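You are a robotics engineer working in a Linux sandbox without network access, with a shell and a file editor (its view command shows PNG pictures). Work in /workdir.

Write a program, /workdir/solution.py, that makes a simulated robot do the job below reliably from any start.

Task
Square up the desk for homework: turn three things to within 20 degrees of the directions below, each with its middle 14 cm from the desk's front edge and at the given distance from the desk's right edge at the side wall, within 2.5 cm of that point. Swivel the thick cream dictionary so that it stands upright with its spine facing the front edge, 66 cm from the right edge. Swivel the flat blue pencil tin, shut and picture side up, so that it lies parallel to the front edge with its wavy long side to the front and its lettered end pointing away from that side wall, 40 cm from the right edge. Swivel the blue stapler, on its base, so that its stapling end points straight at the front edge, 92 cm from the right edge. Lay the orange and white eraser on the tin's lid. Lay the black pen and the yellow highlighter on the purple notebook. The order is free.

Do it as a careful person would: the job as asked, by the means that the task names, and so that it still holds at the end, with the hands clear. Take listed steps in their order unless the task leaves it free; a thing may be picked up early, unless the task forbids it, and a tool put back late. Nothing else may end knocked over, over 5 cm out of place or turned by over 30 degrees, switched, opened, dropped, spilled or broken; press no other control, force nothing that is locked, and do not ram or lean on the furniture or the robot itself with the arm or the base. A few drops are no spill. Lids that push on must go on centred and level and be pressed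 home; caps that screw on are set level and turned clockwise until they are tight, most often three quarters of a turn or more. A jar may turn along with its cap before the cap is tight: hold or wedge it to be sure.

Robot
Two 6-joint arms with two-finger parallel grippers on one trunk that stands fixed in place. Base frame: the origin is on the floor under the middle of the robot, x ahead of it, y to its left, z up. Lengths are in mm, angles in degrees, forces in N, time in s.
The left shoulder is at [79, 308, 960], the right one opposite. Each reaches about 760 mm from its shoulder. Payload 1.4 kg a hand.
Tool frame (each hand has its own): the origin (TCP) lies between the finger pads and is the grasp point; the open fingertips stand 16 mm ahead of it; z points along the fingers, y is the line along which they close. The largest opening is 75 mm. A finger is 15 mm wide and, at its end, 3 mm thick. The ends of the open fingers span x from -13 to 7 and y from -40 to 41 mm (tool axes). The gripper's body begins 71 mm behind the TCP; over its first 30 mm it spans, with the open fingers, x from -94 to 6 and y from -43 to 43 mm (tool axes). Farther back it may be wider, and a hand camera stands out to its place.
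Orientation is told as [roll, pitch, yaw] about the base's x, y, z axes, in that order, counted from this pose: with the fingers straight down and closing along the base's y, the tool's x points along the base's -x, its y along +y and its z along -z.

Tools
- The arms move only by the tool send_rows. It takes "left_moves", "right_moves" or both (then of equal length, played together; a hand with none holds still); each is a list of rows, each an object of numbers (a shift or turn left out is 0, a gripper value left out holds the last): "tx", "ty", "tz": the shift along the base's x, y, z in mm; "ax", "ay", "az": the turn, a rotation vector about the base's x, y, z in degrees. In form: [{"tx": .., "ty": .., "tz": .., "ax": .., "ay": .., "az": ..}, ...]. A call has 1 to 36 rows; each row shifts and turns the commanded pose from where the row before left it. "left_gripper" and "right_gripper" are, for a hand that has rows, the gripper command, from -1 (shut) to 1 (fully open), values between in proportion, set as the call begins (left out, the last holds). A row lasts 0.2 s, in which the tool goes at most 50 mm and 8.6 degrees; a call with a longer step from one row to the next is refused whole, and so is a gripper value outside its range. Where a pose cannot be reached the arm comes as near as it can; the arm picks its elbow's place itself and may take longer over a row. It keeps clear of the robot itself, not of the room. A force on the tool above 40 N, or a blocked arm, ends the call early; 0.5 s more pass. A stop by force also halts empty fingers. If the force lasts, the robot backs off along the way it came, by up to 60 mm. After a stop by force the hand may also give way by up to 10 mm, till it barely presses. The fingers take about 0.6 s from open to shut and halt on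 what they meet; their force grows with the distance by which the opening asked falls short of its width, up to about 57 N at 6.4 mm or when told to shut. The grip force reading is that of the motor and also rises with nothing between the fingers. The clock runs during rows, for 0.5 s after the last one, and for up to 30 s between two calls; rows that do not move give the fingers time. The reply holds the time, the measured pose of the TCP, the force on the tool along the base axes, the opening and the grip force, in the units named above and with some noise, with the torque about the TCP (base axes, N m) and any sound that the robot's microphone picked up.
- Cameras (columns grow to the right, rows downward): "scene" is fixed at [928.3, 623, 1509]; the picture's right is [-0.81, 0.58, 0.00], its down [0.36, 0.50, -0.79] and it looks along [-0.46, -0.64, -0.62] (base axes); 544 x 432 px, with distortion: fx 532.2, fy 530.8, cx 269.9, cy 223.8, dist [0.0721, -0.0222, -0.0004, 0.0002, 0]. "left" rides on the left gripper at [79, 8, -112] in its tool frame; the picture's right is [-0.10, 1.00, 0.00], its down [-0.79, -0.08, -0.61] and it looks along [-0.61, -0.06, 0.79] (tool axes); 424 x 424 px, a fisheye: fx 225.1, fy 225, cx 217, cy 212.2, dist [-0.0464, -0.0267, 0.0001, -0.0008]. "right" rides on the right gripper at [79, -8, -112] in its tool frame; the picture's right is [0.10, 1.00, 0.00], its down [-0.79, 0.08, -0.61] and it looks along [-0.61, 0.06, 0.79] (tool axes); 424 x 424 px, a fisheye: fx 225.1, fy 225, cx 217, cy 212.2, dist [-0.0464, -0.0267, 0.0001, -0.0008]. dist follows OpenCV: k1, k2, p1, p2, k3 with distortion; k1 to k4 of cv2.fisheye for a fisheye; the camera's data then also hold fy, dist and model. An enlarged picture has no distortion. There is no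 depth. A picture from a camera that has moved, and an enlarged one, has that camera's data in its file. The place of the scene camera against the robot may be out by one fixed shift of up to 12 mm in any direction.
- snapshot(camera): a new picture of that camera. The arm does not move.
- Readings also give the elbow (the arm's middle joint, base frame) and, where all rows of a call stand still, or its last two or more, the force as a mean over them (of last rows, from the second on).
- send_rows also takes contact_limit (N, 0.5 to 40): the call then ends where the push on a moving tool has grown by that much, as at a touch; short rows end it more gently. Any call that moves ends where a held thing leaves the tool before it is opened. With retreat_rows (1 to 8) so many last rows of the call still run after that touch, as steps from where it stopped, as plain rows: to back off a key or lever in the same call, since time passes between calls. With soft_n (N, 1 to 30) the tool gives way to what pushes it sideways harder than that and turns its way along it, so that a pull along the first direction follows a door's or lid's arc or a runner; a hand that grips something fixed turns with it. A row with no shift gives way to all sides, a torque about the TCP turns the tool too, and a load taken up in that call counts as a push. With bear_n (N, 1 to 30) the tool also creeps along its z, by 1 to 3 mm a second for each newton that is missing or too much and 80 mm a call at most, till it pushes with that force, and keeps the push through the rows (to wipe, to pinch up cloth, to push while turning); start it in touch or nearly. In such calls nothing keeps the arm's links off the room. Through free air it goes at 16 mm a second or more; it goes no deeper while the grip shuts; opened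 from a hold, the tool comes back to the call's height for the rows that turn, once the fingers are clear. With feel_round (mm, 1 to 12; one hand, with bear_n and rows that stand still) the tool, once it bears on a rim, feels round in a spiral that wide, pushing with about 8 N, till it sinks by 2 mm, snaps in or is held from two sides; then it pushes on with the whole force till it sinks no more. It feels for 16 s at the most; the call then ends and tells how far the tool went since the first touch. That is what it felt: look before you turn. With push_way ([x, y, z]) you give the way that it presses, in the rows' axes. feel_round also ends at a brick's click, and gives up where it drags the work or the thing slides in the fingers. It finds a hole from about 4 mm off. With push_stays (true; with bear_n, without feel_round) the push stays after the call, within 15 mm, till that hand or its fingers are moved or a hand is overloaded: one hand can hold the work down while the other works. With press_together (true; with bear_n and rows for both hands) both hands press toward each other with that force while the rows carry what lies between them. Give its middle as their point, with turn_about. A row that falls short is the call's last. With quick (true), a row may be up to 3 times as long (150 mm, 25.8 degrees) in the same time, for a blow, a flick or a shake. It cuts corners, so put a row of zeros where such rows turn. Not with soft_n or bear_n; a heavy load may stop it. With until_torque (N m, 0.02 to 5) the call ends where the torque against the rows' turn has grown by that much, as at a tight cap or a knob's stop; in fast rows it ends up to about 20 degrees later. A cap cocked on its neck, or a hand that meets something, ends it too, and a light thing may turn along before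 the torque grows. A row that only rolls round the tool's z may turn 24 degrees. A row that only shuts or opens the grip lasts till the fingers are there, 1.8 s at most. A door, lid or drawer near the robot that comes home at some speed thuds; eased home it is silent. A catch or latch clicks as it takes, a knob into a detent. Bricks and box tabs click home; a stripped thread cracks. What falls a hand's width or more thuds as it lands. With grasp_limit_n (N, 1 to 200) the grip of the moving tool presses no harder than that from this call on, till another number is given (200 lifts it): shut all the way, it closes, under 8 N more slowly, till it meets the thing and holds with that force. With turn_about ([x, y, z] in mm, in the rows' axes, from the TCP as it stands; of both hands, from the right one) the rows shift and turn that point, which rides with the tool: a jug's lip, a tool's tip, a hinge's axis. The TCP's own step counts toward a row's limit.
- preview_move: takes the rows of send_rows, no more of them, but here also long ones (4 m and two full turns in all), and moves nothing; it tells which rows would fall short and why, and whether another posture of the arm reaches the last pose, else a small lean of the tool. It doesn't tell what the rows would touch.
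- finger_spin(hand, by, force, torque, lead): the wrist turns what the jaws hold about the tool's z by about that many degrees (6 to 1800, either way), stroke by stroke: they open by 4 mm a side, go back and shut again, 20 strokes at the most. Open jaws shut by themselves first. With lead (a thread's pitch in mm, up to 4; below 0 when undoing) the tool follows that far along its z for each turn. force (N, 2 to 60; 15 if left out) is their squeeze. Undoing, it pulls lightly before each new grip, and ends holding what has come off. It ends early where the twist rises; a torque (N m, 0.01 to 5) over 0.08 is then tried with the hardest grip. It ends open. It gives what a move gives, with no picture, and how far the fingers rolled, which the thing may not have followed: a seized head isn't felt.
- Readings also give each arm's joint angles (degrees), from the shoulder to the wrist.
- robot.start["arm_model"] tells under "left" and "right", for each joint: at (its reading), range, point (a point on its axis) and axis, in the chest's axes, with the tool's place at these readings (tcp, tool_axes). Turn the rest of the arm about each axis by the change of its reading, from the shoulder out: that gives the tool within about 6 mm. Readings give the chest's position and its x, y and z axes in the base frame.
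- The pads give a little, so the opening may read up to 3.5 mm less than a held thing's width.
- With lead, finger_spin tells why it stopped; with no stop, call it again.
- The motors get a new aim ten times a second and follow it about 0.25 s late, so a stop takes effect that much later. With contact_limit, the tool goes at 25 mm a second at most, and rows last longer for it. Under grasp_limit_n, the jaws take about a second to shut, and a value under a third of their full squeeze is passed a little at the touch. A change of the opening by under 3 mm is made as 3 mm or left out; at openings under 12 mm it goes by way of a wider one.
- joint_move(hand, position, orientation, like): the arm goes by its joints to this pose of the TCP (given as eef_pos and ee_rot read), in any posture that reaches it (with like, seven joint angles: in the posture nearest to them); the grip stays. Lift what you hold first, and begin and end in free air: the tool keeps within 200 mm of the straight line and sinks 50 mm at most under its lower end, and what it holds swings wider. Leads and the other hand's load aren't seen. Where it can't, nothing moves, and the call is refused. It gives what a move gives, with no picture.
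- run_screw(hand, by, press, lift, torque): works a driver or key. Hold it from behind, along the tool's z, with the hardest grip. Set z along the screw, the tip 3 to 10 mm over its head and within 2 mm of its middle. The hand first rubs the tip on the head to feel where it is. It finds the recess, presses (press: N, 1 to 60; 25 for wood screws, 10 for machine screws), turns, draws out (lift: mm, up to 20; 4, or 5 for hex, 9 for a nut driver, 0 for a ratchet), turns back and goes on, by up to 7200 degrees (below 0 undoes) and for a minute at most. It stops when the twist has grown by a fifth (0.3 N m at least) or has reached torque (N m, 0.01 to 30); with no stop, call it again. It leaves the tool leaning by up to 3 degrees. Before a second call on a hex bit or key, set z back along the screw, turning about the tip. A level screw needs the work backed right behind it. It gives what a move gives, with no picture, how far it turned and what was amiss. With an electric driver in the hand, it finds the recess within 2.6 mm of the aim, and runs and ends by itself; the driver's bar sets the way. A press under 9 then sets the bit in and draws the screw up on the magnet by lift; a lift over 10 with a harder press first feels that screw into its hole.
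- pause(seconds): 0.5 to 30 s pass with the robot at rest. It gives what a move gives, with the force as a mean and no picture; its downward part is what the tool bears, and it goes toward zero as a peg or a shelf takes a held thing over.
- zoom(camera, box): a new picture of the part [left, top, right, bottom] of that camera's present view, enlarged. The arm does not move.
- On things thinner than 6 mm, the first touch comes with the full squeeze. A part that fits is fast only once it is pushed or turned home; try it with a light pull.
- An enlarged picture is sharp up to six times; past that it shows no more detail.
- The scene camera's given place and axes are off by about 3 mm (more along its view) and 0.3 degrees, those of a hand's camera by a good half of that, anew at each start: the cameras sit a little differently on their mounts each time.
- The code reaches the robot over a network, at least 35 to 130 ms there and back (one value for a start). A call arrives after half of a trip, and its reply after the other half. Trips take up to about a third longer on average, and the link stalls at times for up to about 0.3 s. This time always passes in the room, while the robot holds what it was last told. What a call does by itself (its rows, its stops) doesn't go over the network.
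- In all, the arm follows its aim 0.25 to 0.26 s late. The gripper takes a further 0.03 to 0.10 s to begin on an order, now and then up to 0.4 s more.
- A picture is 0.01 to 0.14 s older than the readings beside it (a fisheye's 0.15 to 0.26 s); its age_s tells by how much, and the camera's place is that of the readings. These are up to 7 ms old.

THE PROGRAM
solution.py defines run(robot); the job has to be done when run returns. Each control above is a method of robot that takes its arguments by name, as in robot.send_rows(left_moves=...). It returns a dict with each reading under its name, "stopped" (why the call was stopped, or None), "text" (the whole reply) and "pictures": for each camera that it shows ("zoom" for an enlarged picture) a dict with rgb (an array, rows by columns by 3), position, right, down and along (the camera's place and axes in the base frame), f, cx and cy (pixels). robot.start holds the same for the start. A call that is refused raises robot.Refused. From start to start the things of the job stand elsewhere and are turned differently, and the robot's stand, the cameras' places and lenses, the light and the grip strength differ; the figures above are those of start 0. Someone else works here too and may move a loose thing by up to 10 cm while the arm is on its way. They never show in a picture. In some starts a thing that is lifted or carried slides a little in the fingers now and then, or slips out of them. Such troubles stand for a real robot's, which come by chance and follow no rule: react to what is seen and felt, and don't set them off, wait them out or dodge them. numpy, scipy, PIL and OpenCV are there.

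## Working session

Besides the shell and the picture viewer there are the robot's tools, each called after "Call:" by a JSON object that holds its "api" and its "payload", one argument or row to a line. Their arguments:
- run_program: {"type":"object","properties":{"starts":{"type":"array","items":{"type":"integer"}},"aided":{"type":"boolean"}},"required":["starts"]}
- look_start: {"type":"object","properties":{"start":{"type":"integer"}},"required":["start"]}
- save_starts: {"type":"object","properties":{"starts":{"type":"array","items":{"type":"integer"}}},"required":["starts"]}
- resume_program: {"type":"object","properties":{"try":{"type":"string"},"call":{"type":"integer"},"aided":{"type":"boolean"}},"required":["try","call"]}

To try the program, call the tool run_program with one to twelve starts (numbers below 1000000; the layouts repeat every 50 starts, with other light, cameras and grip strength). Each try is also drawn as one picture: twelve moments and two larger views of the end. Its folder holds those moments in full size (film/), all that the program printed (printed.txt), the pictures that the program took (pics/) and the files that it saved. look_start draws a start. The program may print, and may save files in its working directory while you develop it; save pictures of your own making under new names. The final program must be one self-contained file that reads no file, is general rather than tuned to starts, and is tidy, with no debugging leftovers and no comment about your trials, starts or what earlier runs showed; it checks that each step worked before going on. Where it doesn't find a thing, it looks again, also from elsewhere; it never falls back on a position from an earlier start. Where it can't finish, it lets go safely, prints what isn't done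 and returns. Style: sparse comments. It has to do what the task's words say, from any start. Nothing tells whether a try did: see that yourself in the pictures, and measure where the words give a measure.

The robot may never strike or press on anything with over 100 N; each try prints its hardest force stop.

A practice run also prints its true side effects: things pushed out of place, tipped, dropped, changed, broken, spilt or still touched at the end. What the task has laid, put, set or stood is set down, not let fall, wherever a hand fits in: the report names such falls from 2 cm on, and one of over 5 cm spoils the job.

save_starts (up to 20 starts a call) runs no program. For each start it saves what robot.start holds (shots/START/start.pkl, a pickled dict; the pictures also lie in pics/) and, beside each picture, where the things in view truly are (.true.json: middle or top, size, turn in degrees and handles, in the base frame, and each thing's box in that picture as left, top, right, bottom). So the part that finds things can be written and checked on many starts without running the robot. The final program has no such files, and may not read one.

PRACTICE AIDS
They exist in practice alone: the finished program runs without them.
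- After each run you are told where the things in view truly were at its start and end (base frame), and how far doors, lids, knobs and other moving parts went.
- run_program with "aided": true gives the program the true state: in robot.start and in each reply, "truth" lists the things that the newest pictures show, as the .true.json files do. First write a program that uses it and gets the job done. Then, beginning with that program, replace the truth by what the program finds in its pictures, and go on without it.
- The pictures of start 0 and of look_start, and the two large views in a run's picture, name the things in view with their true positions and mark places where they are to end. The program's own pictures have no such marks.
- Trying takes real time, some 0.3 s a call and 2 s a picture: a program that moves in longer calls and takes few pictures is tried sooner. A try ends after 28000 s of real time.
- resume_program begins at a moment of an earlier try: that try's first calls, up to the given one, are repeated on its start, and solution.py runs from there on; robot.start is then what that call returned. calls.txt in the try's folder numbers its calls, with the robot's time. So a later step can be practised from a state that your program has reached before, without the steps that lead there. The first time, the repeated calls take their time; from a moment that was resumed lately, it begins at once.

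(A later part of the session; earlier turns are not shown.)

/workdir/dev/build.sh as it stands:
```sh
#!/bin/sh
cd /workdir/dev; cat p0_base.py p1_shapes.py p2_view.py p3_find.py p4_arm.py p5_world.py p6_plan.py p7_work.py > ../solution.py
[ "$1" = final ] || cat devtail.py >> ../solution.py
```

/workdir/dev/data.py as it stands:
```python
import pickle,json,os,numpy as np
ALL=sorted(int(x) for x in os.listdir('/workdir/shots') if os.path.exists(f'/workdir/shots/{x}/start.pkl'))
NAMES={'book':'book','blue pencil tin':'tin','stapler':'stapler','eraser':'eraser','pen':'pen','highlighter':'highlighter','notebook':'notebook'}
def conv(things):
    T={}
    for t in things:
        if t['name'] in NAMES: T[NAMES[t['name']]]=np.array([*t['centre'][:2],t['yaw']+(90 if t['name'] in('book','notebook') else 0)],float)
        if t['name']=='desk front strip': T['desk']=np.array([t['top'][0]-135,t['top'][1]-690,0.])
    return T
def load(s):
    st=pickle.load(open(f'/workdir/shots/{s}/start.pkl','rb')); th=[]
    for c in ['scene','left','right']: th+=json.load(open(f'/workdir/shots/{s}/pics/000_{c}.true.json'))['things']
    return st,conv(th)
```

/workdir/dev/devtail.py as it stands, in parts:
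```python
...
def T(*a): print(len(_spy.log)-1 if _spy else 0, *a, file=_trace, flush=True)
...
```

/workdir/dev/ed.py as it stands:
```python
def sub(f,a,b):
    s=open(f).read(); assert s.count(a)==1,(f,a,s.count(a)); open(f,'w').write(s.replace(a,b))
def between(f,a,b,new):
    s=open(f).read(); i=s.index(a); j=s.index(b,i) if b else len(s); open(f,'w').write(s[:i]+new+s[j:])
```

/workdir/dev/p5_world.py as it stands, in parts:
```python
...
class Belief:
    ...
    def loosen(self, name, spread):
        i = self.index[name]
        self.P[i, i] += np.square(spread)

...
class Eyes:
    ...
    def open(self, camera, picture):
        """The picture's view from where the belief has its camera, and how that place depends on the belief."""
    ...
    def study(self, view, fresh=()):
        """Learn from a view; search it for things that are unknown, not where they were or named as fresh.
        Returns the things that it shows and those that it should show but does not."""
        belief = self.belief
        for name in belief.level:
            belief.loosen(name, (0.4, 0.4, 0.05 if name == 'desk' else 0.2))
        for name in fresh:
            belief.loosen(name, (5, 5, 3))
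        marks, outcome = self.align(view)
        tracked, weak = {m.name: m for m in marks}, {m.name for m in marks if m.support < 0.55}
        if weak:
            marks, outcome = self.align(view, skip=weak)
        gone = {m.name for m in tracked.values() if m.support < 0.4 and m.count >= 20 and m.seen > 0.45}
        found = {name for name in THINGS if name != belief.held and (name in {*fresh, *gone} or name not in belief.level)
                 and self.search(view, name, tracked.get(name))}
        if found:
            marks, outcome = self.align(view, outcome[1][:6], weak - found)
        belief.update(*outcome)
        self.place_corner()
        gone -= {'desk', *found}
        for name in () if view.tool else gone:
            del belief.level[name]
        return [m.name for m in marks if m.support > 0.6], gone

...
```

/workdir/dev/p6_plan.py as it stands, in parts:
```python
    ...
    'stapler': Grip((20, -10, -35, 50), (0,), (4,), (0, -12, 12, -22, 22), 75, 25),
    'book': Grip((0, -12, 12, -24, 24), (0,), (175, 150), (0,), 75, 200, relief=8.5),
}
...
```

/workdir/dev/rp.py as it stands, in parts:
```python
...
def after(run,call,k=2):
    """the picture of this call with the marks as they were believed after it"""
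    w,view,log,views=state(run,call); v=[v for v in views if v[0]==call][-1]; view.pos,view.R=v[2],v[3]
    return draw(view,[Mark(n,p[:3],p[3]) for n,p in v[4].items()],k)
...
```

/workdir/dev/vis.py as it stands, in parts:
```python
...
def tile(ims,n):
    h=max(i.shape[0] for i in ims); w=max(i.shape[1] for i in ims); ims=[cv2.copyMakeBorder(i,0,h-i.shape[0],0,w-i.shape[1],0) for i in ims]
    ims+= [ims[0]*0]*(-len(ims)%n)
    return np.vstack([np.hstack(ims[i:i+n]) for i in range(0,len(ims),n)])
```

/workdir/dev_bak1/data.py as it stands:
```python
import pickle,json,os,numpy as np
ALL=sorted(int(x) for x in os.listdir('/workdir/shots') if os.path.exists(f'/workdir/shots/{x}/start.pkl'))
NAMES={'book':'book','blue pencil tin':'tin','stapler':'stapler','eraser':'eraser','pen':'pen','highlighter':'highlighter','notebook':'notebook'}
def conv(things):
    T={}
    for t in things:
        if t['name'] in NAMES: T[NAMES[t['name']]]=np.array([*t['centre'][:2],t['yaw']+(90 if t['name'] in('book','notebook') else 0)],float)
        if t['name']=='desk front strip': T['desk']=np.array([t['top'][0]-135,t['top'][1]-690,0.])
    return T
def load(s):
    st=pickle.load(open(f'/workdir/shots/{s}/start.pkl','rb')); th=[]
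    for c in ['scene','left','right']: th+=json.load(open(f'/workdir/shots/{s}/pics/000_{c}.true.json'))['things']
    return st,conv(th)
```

Call:
{"api": "run_program", "payload": {
  "starts": [1,2,3,4],
  "aided": true
}}

```text
start 1: the program ran to its end; ended at 236 s after 139 calls; force stops 0; side effects: none; picture: runs/009_start1/film.png
truly, at the start (base frame, mm): book middle [484.0, 85.0, 887.0], turned -45.0 degrees; desk front strip top [455.0, 90.0, 780.0], turned -90.0 degrees; stapler middle [468.0, 382.0, 796.0], turned -50.0 degrees; highlighter middle [355.0, -269.0, 788.0], turned -100.0 degrees; notebook middle [534.0, -486.0, 786.0], turned 84.0 degrees; blue pencil tin middle [479.0, -182.0, 791.0], turned -40.0 degrees; eraser middle [343.0, -32.0, 786.0], turned -66.0 degrees; pen middle [350.0, -422.0, 785.0], turned -103.0 degrees; highlighter cap middle [346.0, -316.0, 788.0], turned -101.0 degrees; stapler arm middle [469.0, 381.0, 821.0], turned to -0.0 degrees (shut 0.0, open 9.0); pencil tin lid middle [480.0, -180.0, 804.0], turned to -0.0 degrees (shut 0.0, open 130.0); lead's small plug middle [652.0, 555.0, 788.0], turned 0.0 degrees
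truly, at the end (base frame, mm): book middle [456.0, 63.0, 887.0], turned -90.0 degrees; desk front strip top [455.0, 90.0, 780.0], turned -90.0 degrees; stapler middle [469.0, 327.0, 796.0], turned -1.0 degrees; highlighter middle [542.0, -456.0, 801.0], turned -176.0 degrees; notebook middle [534.0, -488.0, 786.0], turned 84.0 degrees; blue pencil tin middle [463.0, -199.0, 791.0], turned -90.0 degrees; eraser middle [460.0, -195.0, 811.0], turned -90.0 degrees; pen middle [524.0, -509.0, 798.0], turned -21.0 degrees; stapler arm middle [470.0, 327.0, 821.0], turned to -0.0 degrees (shut 0.0, open 9.0); pencil tin lid middle [464.0, -198.0, 804.0], turned to -0.0 degrees (shut 0.0, open 130.0); highlighter cap middle [494.0, -452.0, 801.0], turned 175.0 degrees; lead's small plug middle [652.0, 555.0, 788.0], turned 0.0 degrees
truly, parts that move: stapler arm turns from 0 (shut) to 9 (open) degrees: -0 at the start, -0 to -0 on the way, -0 at the end; pencil tin lid turns from 0 (shut) to 130 (open) degrees: -0 at the start, -0 to -0 on the way, -0 at the end; top drawer unit drawer slides from 0 (shut) to 445 (open) mm: 0 at the start, 0 to 0 on the way, 0 at the end; dark brown magazine cover turns from 0 (shut) to 180 (open) degrees: -0 at the start, -0 to -0 on the way, -0 at the end; navy magazine cover turns from 0 (shut) to 180 (open) degrees: -0 at the start, -0 to -0 on the way, -0 at the end; thick reading book cover turns from 0 (shut) to 180 (open) degrees: -0 at the start, -0 to -0 on the way, -0 at the end; backpack zip pull turns from 0 (shut) to 175 (open) degrees: 25 at the start, 25 to 25 on the way, 25 at the end; white basketball magazine cover turns from 0 (shut) to 180 (open) degrees: -0 at the start, -0 to -0 on the way, -0 at the end
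Done.
calls 140 pics 44 cpu 28

start 2: the program ran to its end; ended at 213 s after 113 calls; force stops 0; side effects: none; picture: runs/009_start2/film.png
truly, at the start (base frame, mm): book middle [527.0, 185.0, 887.0], turned -45.0 degrees; desk front strip top [505.0, 140.0, 780.0], turned -90.0 degrees; stapler middle [592.0, 357.0, 796.0], turned -50.0 degrees; highlighter middle [405.0, -219.0, 788.0], turned -100.0 degrees; notebook middle [570.0, -396.0, 786.0], turned 165.0 degrees; blue pencil tin middle [529.0, -132.0, 791.0], turned -40.0 degrees; eraser middle [400.0, 53.0, 786.0], turned 67.0 degrees; pen middle [412.0, -412.0, 785.0], turned -60.0 degrees; highlighter cap middle [396.0, -267.0, 788.0], turned -101.0 degrees; pencil tin lid middle [530.0, -130.0, 804.0], turned to -0.0 degrees (shut 0.0, open 130.0); stapler arm middle [593.0, 356.0, 821.0], turned to -0.0 degrees (shut 0.0, open 9.0)
truly, at the end (base frame, mm): book middle [511.0, 110.0, 887.0], turned -90.0 degrees; desk front strip top [505.0, 140.0, 780.0], turned -90.0 degrees; stapler middle [513.0, 369.0, 796.0], turned 0.0 degrees; highlighter middle [551.0, -371.0, 801.0], turned -118.0 degrees; notebook middle [570.0, -396.0, 786.0], turned 165.0 degrees; blue pencil tin middle [512.0, -147.0, 791.0], turned -90.0 degrees; eraser middle [512.0, -156.0, 811.0], turned 91.0 degrees; pen middle [601.0, -400.0, 798.0], turned 45.0 degrees; pencil tin lid middle [514.0, -147.0, 804.0], turned to -0.0 degrees (shut 0.0, open 130.0); stapler arm middle [515.0, 369.0, 821.0], turned to -0.0 degrees (shut 0.0, open 9.0); highlighter cap middle [527.0, -413.0, 801.0], turned -119.0 degrees
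truly, parts that move: pencil tin lid turns from 0 (shut) to 130 (open) degrees: -0 at the start, -0 to -0 on the way, -0 at the end; stapler arm turns from 0 (shut) to 9 (open) degrees: -0 at the start, -0 to -0 on the way, -0 at the end; top drawer unit drawer slides from 0 (shut) to 445 (open) mm: 0 at the start, 0 to 0 on the way, 0 at the end; dark brown magazine cover turns from 0 (shut) to 180 (open) degrees: -0 at the start, -0 to -0 on the way, -0 at the end; navy magazine cover turns from 0 (shut) to 180 (open) degrees: -0 at the start, -0 to -0 on the way, -0 at the end; thick reading book cover turns from 0 (shut) to 180 (open) degrees: -0 at the start, -0 to -0 on the way, -0 at the end; backpack zip pull turns from 0 (shut) to 175 (open) degrees: 25 at the start, 25 to 25 on the way, 25 at the end; middle drawer unit drawer slides from 0 (shut) to 445 (open) mm: 0 at the start, 0 to 0 on the way, 0 at the end
Done.
calls 114 pics 37 cpu 23

start 3: the program ran to its end; ended at 230 s after 131 calls; force stops 0; side effects: none; picture: runs/009_start3/film.png
truly, at the start (base frame, mm): book middle [663.0, 60.0, 887.0], turned -45.0 degrees; desk front strip top [555.0, 140.0, 780.0], turned -90.0 degrees; stapler middle [543.0, 396.0, 796.0], turned -50.0 degrees; highlighter middle [455.0, -219.0, 788.0], turned -100.0 degrees; notebook middle [605.0, -442.0, 786.0], turned 1.0 degrees; blue pencil tin middle [579.0, -132.0, 791.0], turned -40.0 degrees; eraser middle [496.0, 13.0, 786.0], turned 5.0 degrees; pen middle [466.0, -382.0, 785.0], turned -114.0 degrees; highlighter cap middle [446.0, -267.0, 788.0], turned -101.0 degrees; stapler arm middle [544.0, 395.0, 821.0], turned to -0.0 degrees (shut 0.0, open 9.0); pencil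 tin lid middle [580.0, -130.0, 804.0], turned to -0.0 degrees (shut 0.0, open 130.0)
truly, at the end (base frame, mm): book middle [558.0, 102.0, 887.0], turned -90.0 degrees; desk front strip top [555.0, 140.0, 780.0], turned -90.0 degrees; stapler middle [557.0, 362.0, 796.0], turned -2.0 degrees; highlighter middle [612.0, -412.0, 801.0], turned -59.0 degrees; notebook middle [605.0, -443.0, 786.0], turned 1.0 degrees; blue pencil tin middle [560.0, -160.0, 791.0], turned -91.0 degrees; eraser middle [558.0, -163.0, 811.0], turned -91.0 degrees; pen middle [589.0, -459.0, 797.0], turned 166.0 degrees; pencil tin lid middle [562.0, -159.0, 804.0], turned to -0.0 degrees (shut 0.0, open 130.0); stapler arm middle [559.0, 362.0, 821.0], turned to -0.0 degrees (shut 0.0, open 9.0); highlighter cap middle [563.0, -413.0, 801.0], turned -117.0 degrees
truly, parts that move: stapler arm turns from 0 (shut) to 9 (open) degrees: -0 at the start, -0 to -0 on the way, -0 at the end; pencil tin lid turns from 0 (shut) to 130 (open) degrees: -0 at the start, -0 to -0 on the way, -0 at the end; top drawer unit drawer slides from 0 (shut) to 445 (open) mm: 0 at the start, 0 to 0 on the way, 0 at the end; dark brown magazine cover turns from 0 (shut) to 180 (open) degrees: -0 at the start, -0 to -0 on the way, -0 at the end; navy magazine cover turns from 0 (shut) to 180 (open) degrees: -0 at the start, -0 to -0 on the way, -0 at the end; thick reading book cover turns from 0 (shut) to 180 (open) degrees: -0 at the start, -0 to -0 on the way, -0 at the end; document case lid turns from 0 (shut) to 175 (open) degrees: -0 at the start, -0 to -0 on the way, -0 at the end; backpack zip pull turns from 0 (shut) to 175 (open) degrees: 25 at the start, 25 to 25 on the way, 25 at the end
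Done.
calls 132 pics 40 cpu 25

start 4: the program ran to its end; ended at 274 s after 155 calls; force stops 0; side effects: none; picture: runs/009_start4/film.png
truly, at the start (base frame, mm): book middle [658.0, 73.0, 887.0], turned -45.0 degrees; desk front strip top [555.0, 140.0, 780.0], turned -90.0 degrees; stapler middle [669.0, 442.0, 796.0], turned -50.0 degrees; highlighter middle [455.0, -219.0, 788.0], turned -100.0 degrees; notebook middle [621.0, -415.0, 786.0], turned 55.0 degrees; blue pencil tin middle [596.0, -114.0, 791.0], turned -40.0 degrees; eraser middle [450.0, 89.0, 786.0], turned -81.0 degrees; pen middle [470.0, -400.0, 785.0], turned -90.0 degrees; highlighter cap middle [446.0, -267.0, 788.0], turned -101.0 degrees; pencil tin lid middle [597.0, -112.0, 804.0], turned to -0.0 degrees (shut 0.0, open 130.0); stapler arm middle [670.0, 441.0, 821.0], turned to -0.0 degrees (shut 0.0, open 9.0)
truly, at the end (base frame, mm): book middle [556.0, 108.0, 887.0], turned -90.0 degrees; desk front strip top [555.0, 140.0, 780.0], turned -90.0 degrees; stapler middle [565.0, 373.0, 796.0], turned -1.0 degrees; highlighter middle [616.0, -430.0, 801.0], turned 145.0 degrees; notebook middle [621.0, -416.0, 786.0], turned 55.0 degrees; blue pencil tin middle [559.0, -150.0, 791.0], turned -90.0 degrees; eraser middle [564.0, -145.0, 811.0], turned 106.0 degrees; pen middle [623.0, -387.0, 797.0], turned -51.0 degrees; pencil tin lid middle [561.0, -149.0, 804.0], turned to -0.0 degrees (shut 0.0, open 130.0); stapler arm middle [566.0, 373.0, 821.0], turned to -0.0 degrees (shut 0.0, open 9.0); highlighter cap middle [576.0, -402.0, 801.0], turned 145.0 degrees
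truly, parts that move: pencil tin lid turns from 0 (shut) to 130 (open) degrees: -0 at the start, -0 to 0.1 on the way, -0 at the end; stapler arm turns from 0 (shut) to 9 (open) degrees: -0 at the start, -0 to -0 on the way, -0 at the end; top drawer unit drawer slides from 0 (shut) to 445 (open) mm: 0 at the start, 0 to 0 on the way, 0 at the end; dark brown magazine cover turns from 0 (shut) to 180 (open) degrees: -0 at the start, -0 to -0 on the way, -0 at the end; navy magazine cover turns from 0 (shut) to 180 (open) degrees: -0 at the start, -0 to -0 on the way, -0 at the end; thick reading book cover turns from 0 (shut) to 180 (open) degrees: -0 at the start, -0 to -0 on the way, -0 at the end; backpack zip pull turns from 0 (shut) to 175 (open) degrees: 25 at the start, 25 to 25 on the way, 25 at the end; document case lid turns from 0 (shut) to 175 (open) degrees: -0 at the start, -0 to -0 on the way, -0 at the end
Interrupted: stopped in row 7 (right hand): the arm was blocked; the commanded pose is now the measured one
Done.
calls 156 pics 46 cpu 25
```

```bash
cd /workdir; cat > dev/brief.sh <<'E'
#!/bin/sh
# plans, grips, stops, losses and truth changes outside of holds
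for d in "$@"; do echo "== $d"; awk '
/ grip \(0/ {hold=1} / grip \([1-9]/ {hold=0}
/PLAN|STOPPED|GONE|LOST|Traceback|Error|sound|heard/ {print; next}
/TRUTH/ {if(!hold) print; next}
/ grip \(0/ {print}' $d/trace.txt | sed 's/  */ /g; s/ skew 0.0//; s/\. / /g; s/\.\]/]/g' | cut -c1-170; done
E
chmod +x dev/brief.sh; dev/brief.sh runs/009_*
```

```text
== runs/009_start1
1 look scene des:0.93/105 boo:0.94/106 not:0.99/82 tin:0.97/51 sta:0.95/28 hig:0.96/29 pen:0.93/27 LOST ['eraser'] 
2 look scene des:0.92/107 not:0.95/161 tin:0.99/103 hig:0.83/57 pen:0.90/54 LOST ['eraser'] [481.9 376.1 309.2 0 ] 
5 PLAN highlighter right lean 20 tip [5 0 0] cost 0.8 [ 362.3 -276.8 80.6 0 ] -> [ 544.2 -459.5 -6.2 13 ]
13 TRUTH highlighter [ 355 -269 788 -100] -> [ 353 -268 789 -13]
13 grip (0, 20) 16.3 21.2
22 PLAN pen right lean 30 tip [0 0 0] cost 2.2 [ 359.2 -420.2 77.1 0 ] -> [ 532 -509.5 158.8 13 ]
32 grip (0, 20) 8.9 32.8
41 PLAN tin right lean 10 tip [70 2 5] cost 1.4 [ 487.8 -183.7 319.7 0 ] -> [ 470.4 -200 269.5 0 ]
52 grip (0, 25) 64.4 25.2
58 PLAN eraser right lean 25 tip [-3 0 0] cost 0.5 [353.6 -35.5 293.2 0 ] -> [ 471.3 -201.1 269.4 25 ]
67 grip (0, 15) 21.5 12.9
75 PLAN book right lean 45 tip [ 0 0 175] cost 1.1 [494.1 80.5 45.8 0 ] -> [472.4 59.7 -0.5 0 ]
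85 grip (0, 200) 51.8 52.1
94 PLAN stapler left lean 15 tip [20 0 4] cost 0.6 [481.4 382.2 309.8 0 ] -> [474.8 320 359.5 0 ]
106 grip (0, 25) 33.7 25.6
113 PLAN none []
118 PLAN stapler left lean 15 tip [20 0 4] cost 0.0 [484 328.7 -0.8 0 ] -> [473.9 319.4 -0.5 0 ]
129 grip (0, 25) 36.3 24.1
134 PLAN none []
139 PLAN none []
== runs/009_start2
1 look scene des:0.87/100 boo:0.95/110 not:0.97/63 tin:0.96/55 sta:0.98/44 hig:0.97/25 pen:0.98/24 LOST ['eraser'] 
2 look scene des:0.75/73 not:0.97/147 tin:0.95/106 hig:0.92/57 pen:0.93/54 LOST ['eraser'] [597.4 361.4 309.9 0 ] 
5 PLAN highlighter right lean 20 tip [5 0 0] cost 0.8 [ 407.5 -221.7 79.7 0 ] -> [ 549.2 -379 60.3 13 ]
13 grip (0, 20) 16.4 17.4
21 PLAN pen right lean 30 tip [0 0 0] cost 5.4 [ 414.3 -406.2 119.7 0 ] -> [ 601.8 -396.4 225.2 13 ]
29 grip (0, 20) 9.0 33.0
38 PLAN tin right lean 15 tip [25 2 5] cost 2.6 [ 533.3 -127 320.3 0 ] -> [ 513.9 -147.6 269.9 0 ]
49 grip (0, 25) 66.3 20.9
54 PLAN eraser right lean 20 tip [-3 0 0] cost 0.7 [403.6 58.1 66.6 0 ] -> [ 514.9 -148.8 91 25 ]
63 TRUTH eraser [400 53 786 67] -> [399 55 786 67]
63 grip (0, 15) 21.4 15.9
71 PLAN book left lean 45 tip [ 0 0 175] cost 1.6 [530.7 186.7 45.8 0 ] -> [514.4 112.1 -0.1 0 ]
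82 grip (0, 200) 51.9 58.8
91 PLAN stapler left lean 25 tip [-10 0 4] cost 0.9 [596.4 359.4 309.8 0 ] -> [515.9 371.9 359.8 0 ]
102 grip (0, 25) 37.4 23.6
108 PLAN none []
113 PLAN none []
== runs/009_start3
1 look scene des:0.96/79 boo:0.93/122 not:0.99/34 tin:0.99/23 sta:0.98/47 hig:0.98/16 LOST ['eraser', 'pen'] 
2 look scene des:0.97/83 boo:0.95/182 not:0.99/138 tin*:0.99/51 hig:0.99/64 pen:0.77/50 LOST ['eraser'] [ 572.3 -114.2 320.1 0 ] 
5 PLAN highlighter right lean 25 tip [5 0 0] cost 1.8 [ 451.4 -213.6 79.7 0 ] -> [ 605 -401.4 1.2 13 ]
15 TRUTH highlighter [ 455 -219 788 -100] -> [ 458 -218 789 -6]
15 grip (0, 20) 16.3 17.2
23 PLAN eraser right lean 35 tip [-3 0 0] cost 1.2 [492.8 25.3 5.8 0 ] -> [ 576.4 -120.5 -39.9 25 ]
32 TRUTH eraser [496 13 786 5] -> [496 11 786 5]
32 grip (0, 15) 21.3 12.7
40 PLAN book right lean 65 tip [-24 0 175] cost 3.7 [657.9 71.6 45.2 0 ] -> [556.6 116.9 0.2 0 ]
50 grip (0, 200) 51.8 50.7
60 PLAN stapler left lean 20 tip [20 0 4] cost 0.8 [539.9 406.5 310.3 0 ] -> [556.5 376.9 360.1 0 ]
72 grip (0, 25) 36.6 22.9
77 PLAN pen right lean 30 tip [0 3 0] cost 6.9 [ 468.1 -362.9 66.8 0 ] -> [ 599.7 -453.5 -13.6 13 ]
86 TRUTH pen [ 466 -382 785 -114] -> [ 464 -381 784 -114]
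86 grip (0, 20) 9.0 26.7
94 PLAN tin right lean 0 tip [-60 2 5] cost 7.0 [ 576.6 -120.5 320.2 0 ] -> [ 496.6 -160.5 270.2 0 ]
104 grip (0, 25) 62.9 25.2
110 PLAN tin right lean 30 tip [25 2 5] cost 1.9 [ 497.1 -159.4 -90.9 0 ] -> [ 558.9 -143 -89.9 0 ]
120 grip (0, 25) 66.6 24.8
126 PLAN none []
131 PLAN none []
== runs/009_start4
1 look scene des:0.94/116 boo:0.93/88 not:0.99/53 tin:0.97/37 sta:0.98/38 hig:0.97/20 pen:0.99/17 LOST ['eraser'] 
2 look scene des:0.92/79 boo*:0.95/77 not:0.99/151 tin:0.98/109 hig:0.92/57 pen:0.90/48 LOST ['eraser'] [645.9 70.2 45.1 0 ] 
5 PLAN highlighter right lean 25 tip [5 0 0] cost 1.2 [ 446 -226.2 79.5 0 ] -> [ 600.6 -431.8 -35.1 13 ]
15 TRUTH highlighter [ 455 -219 788 -100] -> [ 452 -218 789 171]
15 grip (0, 20) 16.5 16.4
24 PLAN pen right lean 35 tip [0 0 0] cost 4.9 [ 464.5 -399.8 90.1 0 ] -> [ 619.9 -384.8 129.6 13 ]
34 TRUTH pen [ 470 -400 785 -90] -> [ 466 -400 784 -90]
34 grip (0, 20) 8.8 28.2
42 PLAN eraser right lean 30 tip [-3 0 0] cost 3.2 [442 87.3 279.5 0 ] -> [ 588 -114.3 155.1 25 ]
51 GONE {'eraser'}
53 grip (0, 15) 21.6 13.2
62 PLAN book right lean 65 tip [-24 0 175] cost 3.7 [649.4 71.9 45.2 0 ] -> [552 109.2 0.1 0 ]
73 grip (0, 200) 51.9 54.7
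74 STOPPED stopped in row 7 (right hand): the arm was blocked; the commanded pose is now the measured one
79 PLAN book right lean 65 tip [-24 0 175] cost 3.8 [652.7 72.8 45.1 0 ] -> [552 109.4 0.1 0 ]
88 grip (0, 200) 51.9 55.1
98 PLAN stapler left lean 45 tip [-10 0 4] skew 22.0 cost 9.1 [671.8 453.5 331.6 0 ] -> [552.1 369.5 360.1 0 ]
107 GONE {'stapler'}
109 TRUTH stapler [669 442 796 -50] -> [678 446 796 -42]
109 grip (0, 25) 40.7 20.4
116 PLAN tin left lean 35 tip [-60 2 5] cost 4.1 [ 587.1 -115.8 319.5 0 ] -> [ 507.1 -115.8 294.5 0 ]
127 grip (0, 25) 62.9 21.0
133 PLAN tin right lean 30 tip [-60 2 5] cost 2.2 [ 506.5 -115.3 -65.4 0 ] -> [ 552.3 -150.6 -89.9 0 ]
145 grip (0, 25) 62.7 21.1
150 PLAN none []
155 PLAN none []
```

```bash
cd /workdir; cut -c1-200 runs/009_start4/trace.txt | awk '($1>=62 && $1<=116)' | sed 's/  */ /g'; echo; cut -c1-200 runs/009_start1/trace.txt | awk '($1>=94 && $1<=139)' | sed 's/  */ /g'
```

```text
62 look right boo:0.89/113 not:0.95/61 tin:0.95/106 hig:0.97/25 pen:0.90/18 era*:0.92/26 [ 586.2 -108.1 156.8 25. ] dz 102.6
62 PLAN book right lean 65 tip [-24. 0. 175.] skew 0.0 cost 3.7 [649.4 71.9 45.2 0. ] -> [552. 109.2 0.1 0. ]
63 move r 17 err [-0.7 0.7 4.5] dq [ 0.1 -0.3 -0.3 0.1 -0.1 -0. ] F [-6. -3. -1.] w 75.0 
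64 look right boo*:0.88/94 sta:0.64/29 [651.6 74.5 45.1 0. ] dz 282.7
65 move r 4 err [ 0.2 -0.6 -0.8] dq [ 0. 0.3 -0.7 0.8 0.4 -0.2] F [-7. -3. -1.] w 75.0 
66 look right boo*:0.90/87 sta:0.66/30 [651.9 75. 44.9 0. ] dz 231.6
67 move r 1 err [0.3 1.8 7.9] dq [ 0. 0.2 -1.5 0.6 -0.4 -0. ] F [-5. -3. -2.] w 75.0 
68 move r 1 err [ 2.2 -1. 7.2] dq [-0.1 0.1 -1.2 0.4 0.4 0.1] F [3. 2. 2.] w 75.0 
69 move r 1 err [-2.2 2.2 -5.1] dq [ 0.2 -0. 0.9 -0.4 -0.1 -0. ] F [-0. 0. -1.] w 75.0 
70 move r 3 err [-1.7 -1.8 -7.6] dq [-0.1 -0. 1. -0. 0. 0.1] F [8. 4. 2.] w 75.0 
71 move r 3 err [-1.3 -1. -3. ] dq [-0.1 -0.3 1.2 -0.7 -0.2 -0. ] F [1. 0. 2.] w 75.0 
72 look right boo:0.90/103 sta:0.86/30 dz 179.4
73 grip (0, 200) 51.9 54.7
74 STOPPED stopped in row 7 (right hand): the arm was blocked; the commanded pose is now the measured one
75 move r 6 err [-0.3 0.2 -0.9] dq [ 0. 0. 0.2 -0.2 -0.1 0. ] F [3. 4. 0.] w 51.9 
76 grip (75,) 74.8 0.1
77 move r 6 err [ 0.8 -0.6 -4.1] dq [-0.1 0.1 0.7 -0.7 -0.1 0. ] F [-4. -2. -2.] w 74.8 
78 move r 3 err [-0.6 -1.1 4. ] dq [-0.2 -0.6 0.6 -0.5 -0.5 -0. ] F [6. 3. 3.] w 74.8 
79 look right boo*:0.88/93 sta:0.65/29 [652.7 72.8 45.1 0. ] dz 282.5
79 PLAN book right lean 65 tip [-24. 0. 175.] skew 0.0 cost 3.8 [652.7 72.8 45.1 0. ] -> [552. 109.4 0.1 0. ]
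80 move r 1 err [-0.4 0.9 10.3] dq [ 0.1 0. -1.8 1.1 0. -0.1] F [-7. -4. -2.] w 74.8 
81 look right boo*:0.88/91 sta:0.65/29 [651.5 74.2 45.1 0. ] dz 289.5
82 move r 5 err [ 1.2 -1.1 0.1] dq [-0.1 -0.1 0.3 -0.5 0. 0.3] F [-6. -2. -1.] w 74.8 
83 look right boo*:0.88/87 sta:0.69/30 [651.7 75.3 44.7 0. ] dz 232.7
84 move r 1 err [ 0.5 -0.7 -0.6] dq [-0. -0.1 0.5 -0.4 0.1 -0. ] F [-5. -3. -1.] w 74.8 
85 move r 3 err [-1.2 1.4 -0.7] dq [ 0.1 0.1 -0.2 0.3 -0.4 0.1] F [6. 3. 1.] w 74.8 
86 move r 4 err [ 0.7 -0.2 3.3] dq [-0. -0.3 0.1 -0.3 0. 0.1] F [0. 1. 3.] w 74.8 
87 look right boo:0.94/105 sta:0.87/30 dz 184.7
88 grip (0, 200) 51.9 55.1
89 move r 6 err [ 1.7 -0.1 4.8] dq [-0.1 -0.2 -0.1 -0.5 -0.1 0. ] F [ -7. -4. -10.] w 51.9 load 8.5
90 TRUTH book [658. 73. 888. 45.] -> [589. 92. 888. 12.]
91 TRUTH book [589. 92. 888. 12.] -> [560. 108. 888. 1.]
91 move r 54 err [ 2.9 -0.4 5.8] dq [-0.1 -0.1 -0.4 -0.6 0.5 -0.9] F [ -7. -11. -10.] w 51.9 load 8.5
92 move r 4 err [ 5.8 -0.7 4.6] dq [-0.3 0.4 -0.8 -1.1 0.8 -0.9] F [ 4. 4. -8.] w 51.9 load 8.5
93 TRUTH book [559. 108. 888. 0.] -> [556. 108. 888. 0.]
93 move r 4 err [ 6.7 -1.1 4.5] dq [-0.4 0.6 -1.2 -0.7 0.7 -0.9] F [ 8. 8. -7.] w 51.9 load 8.5
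94 move r 6 err [-0.3 -0.5 -2.5] dq [ 0. 0.2 0. 0.2 0. -0.2] F [ 1. -1. -1.] w 51.9 
95 grip (75,) 74.8 0.0
96 move r 5 err [ 0.5 -1.2 -2.7] dq [-0.1 0.1 0.3 -0.1 0. -0.3] F [-5. -8. -4.] w 74.8 
97 move r 3 err [-0.5 1.1 -0.9] dq [ 0.1 0.2 -0.2 0. 0.1 -0.6] F [4. 5. 1.] w 74.8 
98 look right boo*:0.89/127 tin:0.93/9 sta:0.82/22 [548.9 107.3 0.3 0. ] dz 277.4
98 PLAN stapler left lean 45 tip [-10. 0. 4.] skew 22.0 cost 9.1 [671.8 453.5 331.6 0. ] -> [552.1 369.5 360.1 0. ]
99 move r 16 err [-2.1 -0.4 5.5] dq [ 0.1 -0.2 -1. 1.4 0.1 0.6] F [4. 4. 3.] w 74.8 
100 move l 15 err [-0.7 0.6 2.8] dq [-0.1 -1. 1.4 -1.1 -0. -0.2] F [-9. -4. -2.] w 75.0 
101 look left boo:0.97/57 sta*:0.84/60 [665.5 442.9 309.4 0. ] dz 123.9
102 move l 4 err [-1.2 -0.6 -1.3] dq [-0. 0.3 -0.5 0.8 -0.1 -0.1] F [-15. -6. -1.] w 75.0 
103 look left boo:0.99/51 sta*:0.73/65 [665.1 444.3 308.9 0. ] dz 80.3
104 move l 1 err [-0.1 0.7 0.5] dq [-0.1 0.2 -0.6 0.5 -0. -0.1] F [-9. -5. -1.] w 75.0 
105 move l 4 err [ -2. -0.9 -12.5] dq [ 0. 1.3 -0.1 0.1 0.1 0. ] F [ 5. 3. -0.] w 75.0 
106 move l 4 err [-0.7 -0.4 -3.8] dq [ 0. 0.2 0.4 -0.4 0.1 0. ] F [-5. -2. 1.] w 75.0 
107 GONE {'stapler'}
107 look left boo:0.98/41 sta:0.13/53 dz 12.8
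108 look scene des:1.00/23 sta*:0.84/61 [661. 440. 309.4 0. ] 
109 TRUTH stapler [669. 442. 796. -50.] -> [678. 446. 796. -42.]
109 grip (0, 25) 40.7 20.4
110 TRUTH stapler [678. 446. 796. -42.] -> [629. 419. 797. -17.]
111 TRUTH stapler [629. 419. 797. -17.] -> [568. 375. 797. -1.]
111 move l 64 err [ 2.6 3. -0.1] dq [-0.2 0.4 0.1 -1.3 0.3 0.3] F [ 4. 2. -3.] w 37.6 
112 TRUTH stapler [568. 375. 797. -1.] -> [565. 373. 796. -1.]
112 move l 3 err [2.6 3.4 0.3] dq [-0.2 0.4 -0. -1.1 0.5 0.2] F [ 5. 2. -2.] w 37.6 
113 grip (75,) 74.6 0.0
114 move l 7 err [-0.7 1. -3.8] dq [-0.1 0.4 0.3 -0.5 0.1 -0. ] F [-0. 0. -3.] w 74.6 
115 move l 3 err [-2.2 0.4 -1.3] dq [-0.1 -0.3 0.7 -0.4 0.1 -0.1] F [ 4. 1. -1.] w 74.6 
116 look left boo:0.99/62 sta*:0.77/48 [555.5 374.1 -0.3 0. ] dz 124.1
116 PLAN tin left lean 35 tip [-60. 2. 5.] skew 0.0 cost 4.1 [ 587.1 -115.8 319.5 0. ] -> [ 507.1 -115.8 294.5 0. ]

94 look right boo*:0.86/151 not:0.88/7 tin:0.94/25 sta:0.85/15 [469.7 60.7 -0.7 0. ] dz 283.6
94 PLAN stapler left lean 15 tip [20. 0. 4.] skew 0.0 cost 0.6 [481.4 382.2 309.8 0. ] -> [474.8 320. 359.5 0. ]
95 move r 20 err [-1.2 -0.8 -1.2] dq [-0.4 -0.1 0.4 -0.1 -0.3 -0.3] F [3. 1. 2.] w 74.7 
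96 move l 11 err [ 1.1 -0.7 0.1] dq [ 0. -0. -0. -0.2 -0.3 -0. ] F [-5. -0. -1.] w 75.1 
97 look left des:0.26/73 boo:0.81/35 sta*:0.89/75 [475.6 375.3 309.7 0. ] dz 127.6
98 move l 4 err [1.4 1.6 1.5] dq [-0.1 0. -0.4 0.1 0.2 0. ] F [-5. -1. -1.] w 75.1 
99 look left des:0.35/65 boo:0.96/47 sta*:0.86/94 [473.7 375.1 310.1 0. ] dz 87.3
100 move l 1 err [-1.7 -0.7 -4.6] dq [ 0. 0.4 0.5 -0.3 -0.1 -0.1] F [ 6. 1. -2.] w 75.1 
101 move l 1 err [-0.4 2.4 2.3] dq [-0.3 0.1 -0.6 0.7 0.1 -0. ] F [-1. -1. -2.] w 75.1 
102 move l 1 err [ 2.6 -0.4 2. ] dq [ 0. -0. -0.4 -0.1 -0.2 0.1] F [4. 1. 1.] w 75.1 
103 move l 4 err [-2.7 1. -1.4] dq [-0.2 -0.5 1.2 -0.7 0. -0.1] F [1. 0. 1.] w 75.1 
104 move l 6 err [-1.5 -0.3 -0.7] dq [ 0. -0.3 0.7 -0.4 0. -0.1] F [ 1. -0. 2.] w 75.1 
105 look left des:0.58/50 boo:0.98/20 sta:0.73/107 dz 16.9
106 grip (0, 25) 33.7 25.6
107 TRUTH stapler [469. 383. 796. -50.] -> [463. 330. 797. -1.]
107 move l 25 err [-7. 0.1 -0.5] dq [-0. -0.7 1.5 0. 0.1 -0.3] F [-2. 0. -1.] w 33.7 
108 TRUTH stapler [463. 330. 797. -1.] -> [465. 329. 798. 0.]
108 move l 5 err [-11.9 0.5 1.5] dq [-0.2 -0.7 0.9 1.9 -0.1 -0.3] F [-2. 1. 1.] w 33.7 
109 TRUTH stapler [465. 329. 798. 0.] -> [472. 330. 797. 0.]
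109 move l 6 err [-10. 0.8 0.4] dq [-0.1 -0.8 1.3 1. -0. -0.3] F [-7. -0. 1.] w 33.7 
110 grip (75,) 75.1 0.1
111 move l 7 err [-2.8 0.3 -2.7] dq [-0.1 -0.2 1. -0.5 -0.1 0. ] F [ 1. -1. -1.] w 75.1 
112 move l 3 err [-3.5 -0. -1.7] dq [ 0. -0.4 1. -0.2 0.1 -0.1] F [2. 0. 0.] w 75.1 
113 look left des:0.25/56 boo:0.58/80 sta*:0.82/70 [477. 324.4 0.8 0. ] dz 130.4
113 PLAN none []
114 move l 8 err [-0.5 2.8 0.3] dq [-0.7 -0.1 0. -0.1 -0.3 -0.7] F [4. 1. 2.] w 75.1 
115 look scene des:0.87/109 not:0.94/161 tin*:0.95/110 hig*:0.97/62 pen*:0.92/58 era*:0.91/25 [ 541.4 -458. -6.1 13. ] 
116 look scene des:0.93/102 boo*:0.79/170 not:0.98/52 tin*:0.96/122 hig*:0.93/10 era*:0.92/28 [ 541.2 -458.3 -5.8 13. ] 
117 look scene des:1.00/95 boo*:0.81/246 tin*:0.97/40 sta*:0.83/76 [ 541.1 -458.5 -5.8 13. ] 
118 look scene des:1.00/102 boo*:0.84/159 sta*:0.82/82 [ 541.1 -458.5 -5.8 13. ] 
118 PLAN stapler left lean 15 tip [20. 0. 4.] skew 0.0 cost 0.0 [484. 328.7 -0.8 0. ] -> [473.9 319.4 -0.5 0. ]
119 move l 8 err [ 0.6 -1.1 1.6] dq [ 0.2 -0.4 0.2 -0.3 0.1 0.2] F [-3. -0. -0.] w 75.1 
120 look left boo:0.85/59 sta*:0.82/72 [479.4 324.6 0.8 0. ] dz 133.3
121 move l 4 err [ 0.7 -1.4 -1. ] dq [ 0.3 0.2 -0. -0.2 0.4 -0. ] F [-6. 0. -1.] w 75.1 
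122 look left boo:0.83/42 sta*:0.70/95 [478.8 325.3 0.9 0. ] dz 84.9
123 move l 1 err [-2.2 -1.2 -1.3] dq [ 0.1 0.1 0.1 0.4 -0. 0.1] F [6. 0. 0.] w 75.1 
124 move l 1 err [ 3.1 -0.1 1.8] dq [ 0. 0.1 -0.6 0. -0. 0. ] F [-0. -0. -2.] w 75.1 
125 move l 1 err [-0.2 -0.3 0.6] dq [ 0. -0.1 -0. 0.1 -0. 0. ] F [ 5. -0. 0.] w 75.1 
126 move l 4 err [-0.7 -0.6 0.3] dq [ 0. -0.2 0.2 -0. -0.1 0. ] F [ 0. -1. 1.] w 75.1 
127 move l 6 err [-0.6 -1. 0.4] dq [ 0.1 -0.3 0.4 -0.2 0.1 0.3] F [-0. 0. 1.] w 75.1 
128 look left boo:0.91/28 sta:0.30/106 dz 21.2
129 grip (0, 25) 36.3 24.1
130 TRUTH stapler [472. 330. 796. 0.] -> [469. 327. 797. -1.]
130 move l 2 err [-1.2 -0.1 1.5] dq [-0.1 -0.4 0.4 -0. -0.3 0.2] F [ 2. 1. -1.] w 33.7 
131 grip (75,) 75.1 0.0
132 move l 7 err [-1.4 0.7 -1.8] dq [-0.1 0.1 0.3 -0.1 0. 0. ] F [-0. -0. -1.] w 75.1 
133 move l 3 err [-0.3 0.7 -1. ] dq [-0.2 -0.2 0.5 -0.5 -0.1 0. ] F [ 5. -1. 0.] w 75.1 
134 look left des:0.24/29 boo:0.91/73 sta*:0.82/70 [474.6 322.7 0.7 0. ] dz 129.5
134 PLAN none []
135 move l 8 err [-4.3 1.3 1.3] dq [-0.5 -0.7 0.5 0.3 0. -0.4] F [3. 1. 1.] w 75.1 
136 look scene des:0.91/110 not:0.94/161 tin*:0.95/110 hig*:0.97/62 pen*:0.93/58 era*:0.90/25 [ 540.7 -458.7 -6. 13. ] 
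137 look scene des:0.92/102 boo*:0.77/171 not:0.98/52 tin*:0.96/122 hig*:0.94/10 era*:0.92/28 [ 540.2 -458.8 -5.8 13. ] 
138 look scene des:1.00/95 boo*:0.83/246 tin*:0.97/40 sta*:0.83/76 [ 540.2 -458.9 -5.8 13. ] 
139 look scene des:1.00/102 boo*:0.84/159 sta*:0.83/82 [ 540.2 -458.9 -5.8 13. ] 
139 PLAN none []
```

```bash
cd /workdir/dev; python3 - <<'E'
from rp import *
import glob
for d in sorted(glob.glob('../runs/00[89]_*')):
    log,views=pickle.load(open(d+'/log.pkl','rb'))
    print(d[-10:],[(k,t['name'][:4],t['tilt']) for k,(n,kw,r) in enumerate(log) for t in r.get('truth') or [] if t['name'] in('book','stapler','blue pencil tin') and t['tilt']])
ims=[after('../runs/009_start1',c,2)[150:650,130:730] for c in (97,99,105,120,122,128)]
cv2.imwrite('../v/m.png',tile(ims,3))
E
```

```text
008_start0 [(175, 'book', 1), (176, 'book', 1), (177, 'book', 1)]
009_start1 [(87, 'book', 1), (88, 'book', 2), (89, 'book', 2), (90, 'book', 2), (107, 'stap', 1), (108, 'stap', 2), (109, 'stap', 1), (130, 'stap', 1)]
009_start2 []
009_start3 [(52, 'book', 1), (53, 'book', 1), (73, 'stap', 1), (105, 'blue', 1), (106, 'blue', 1), (122, 'blue', 1)]
009_start4 [(90, 'book', 1), (109, 'stap', 1), (110, 'stap', 3), (111, 'stap', 2), (112, 'stap', 2)]
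```

View /workdir/v/m.png

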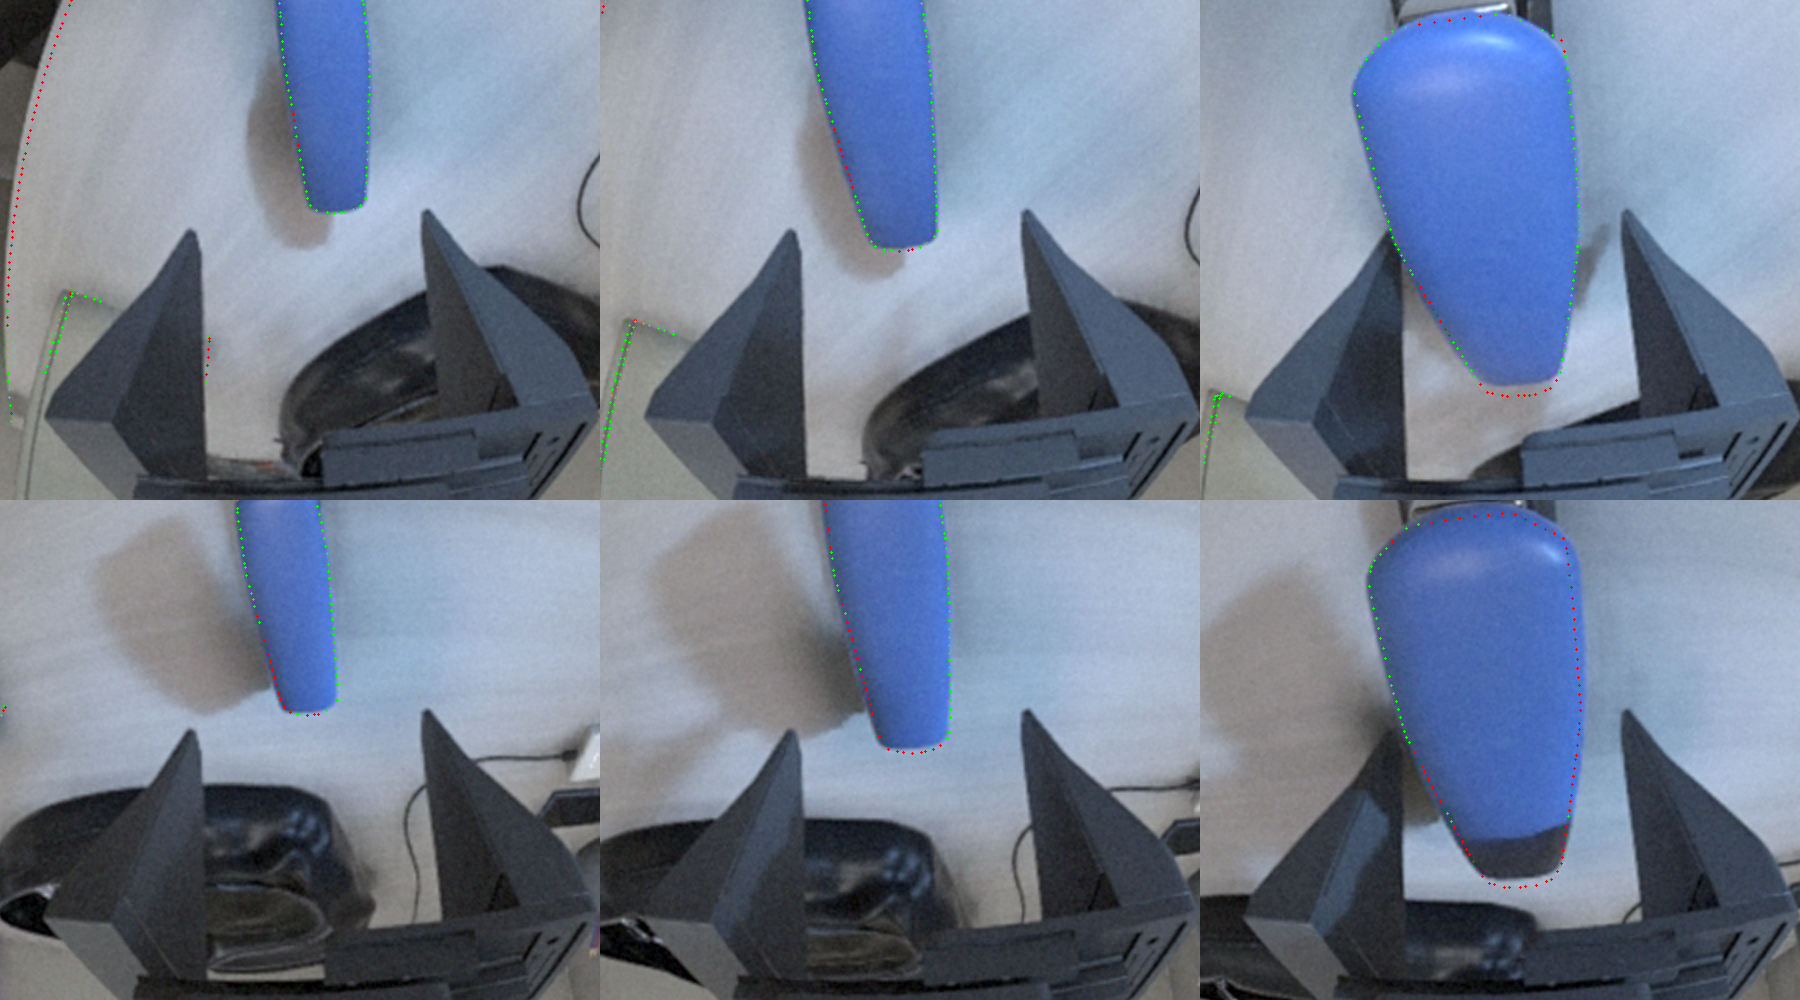

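```bash
cd /workdir/dev; python3 - <<'E'
from ed import *
sub('p5_world.py',"belief.loosen(name, (5, 5, 3))","belief.loosen(name, (1.5, 1.5, 1) if view.tool else (5, 5, 3))")
sub('p6_plan.py',"relief=8.5","relief=5.5")
E
./build.sh; cat > score.py <<'E'
# end errors of aided runs against the true goals
import pickle,sys,numpy as np
from data import NAMES
for d in sys.argv[1:]:
    log,_=pickle.load(open(d+'/log.pkl','rb')); T={}
    for n,kw,r in log:
        for t in r.get('truth') or []: T[t['name']]=t
    if not T: continue
    f,w=np.array(T['desk front strip']['top'][:2])-[135,690]; out=[]
    for n,y,a in (('book',660,-90),('blue pencil tin',400,-90),('stapler',920,0)):
        t=T[n]; out.append('%s %+d %+d %+d°'%(NAMES[n][:4],t['centre'][0]-f-140,t['centre'][1]-w-y,(t['yaw']-a+180)%360-180))
    for n,b in (('pen','notebook'),('highlighter','notebook'),('eraser','blue pencil tin')):
        v=np.array(T[n]['centre'][:2])-T[b]['centre'][:2]; a=np.radians(T[b]['yaw']); 
        out.append('%s %+d %+d z%d'%(n[:3],v@[np.cos(a),np.sin(a)],v@[-np.sin(a),np.cos(a)],T[n]['centre'][2]-780))
    print(d.split('/')[-1],' | '.join(out),'| calls',len(log))
E
```

```text
(no output)
```

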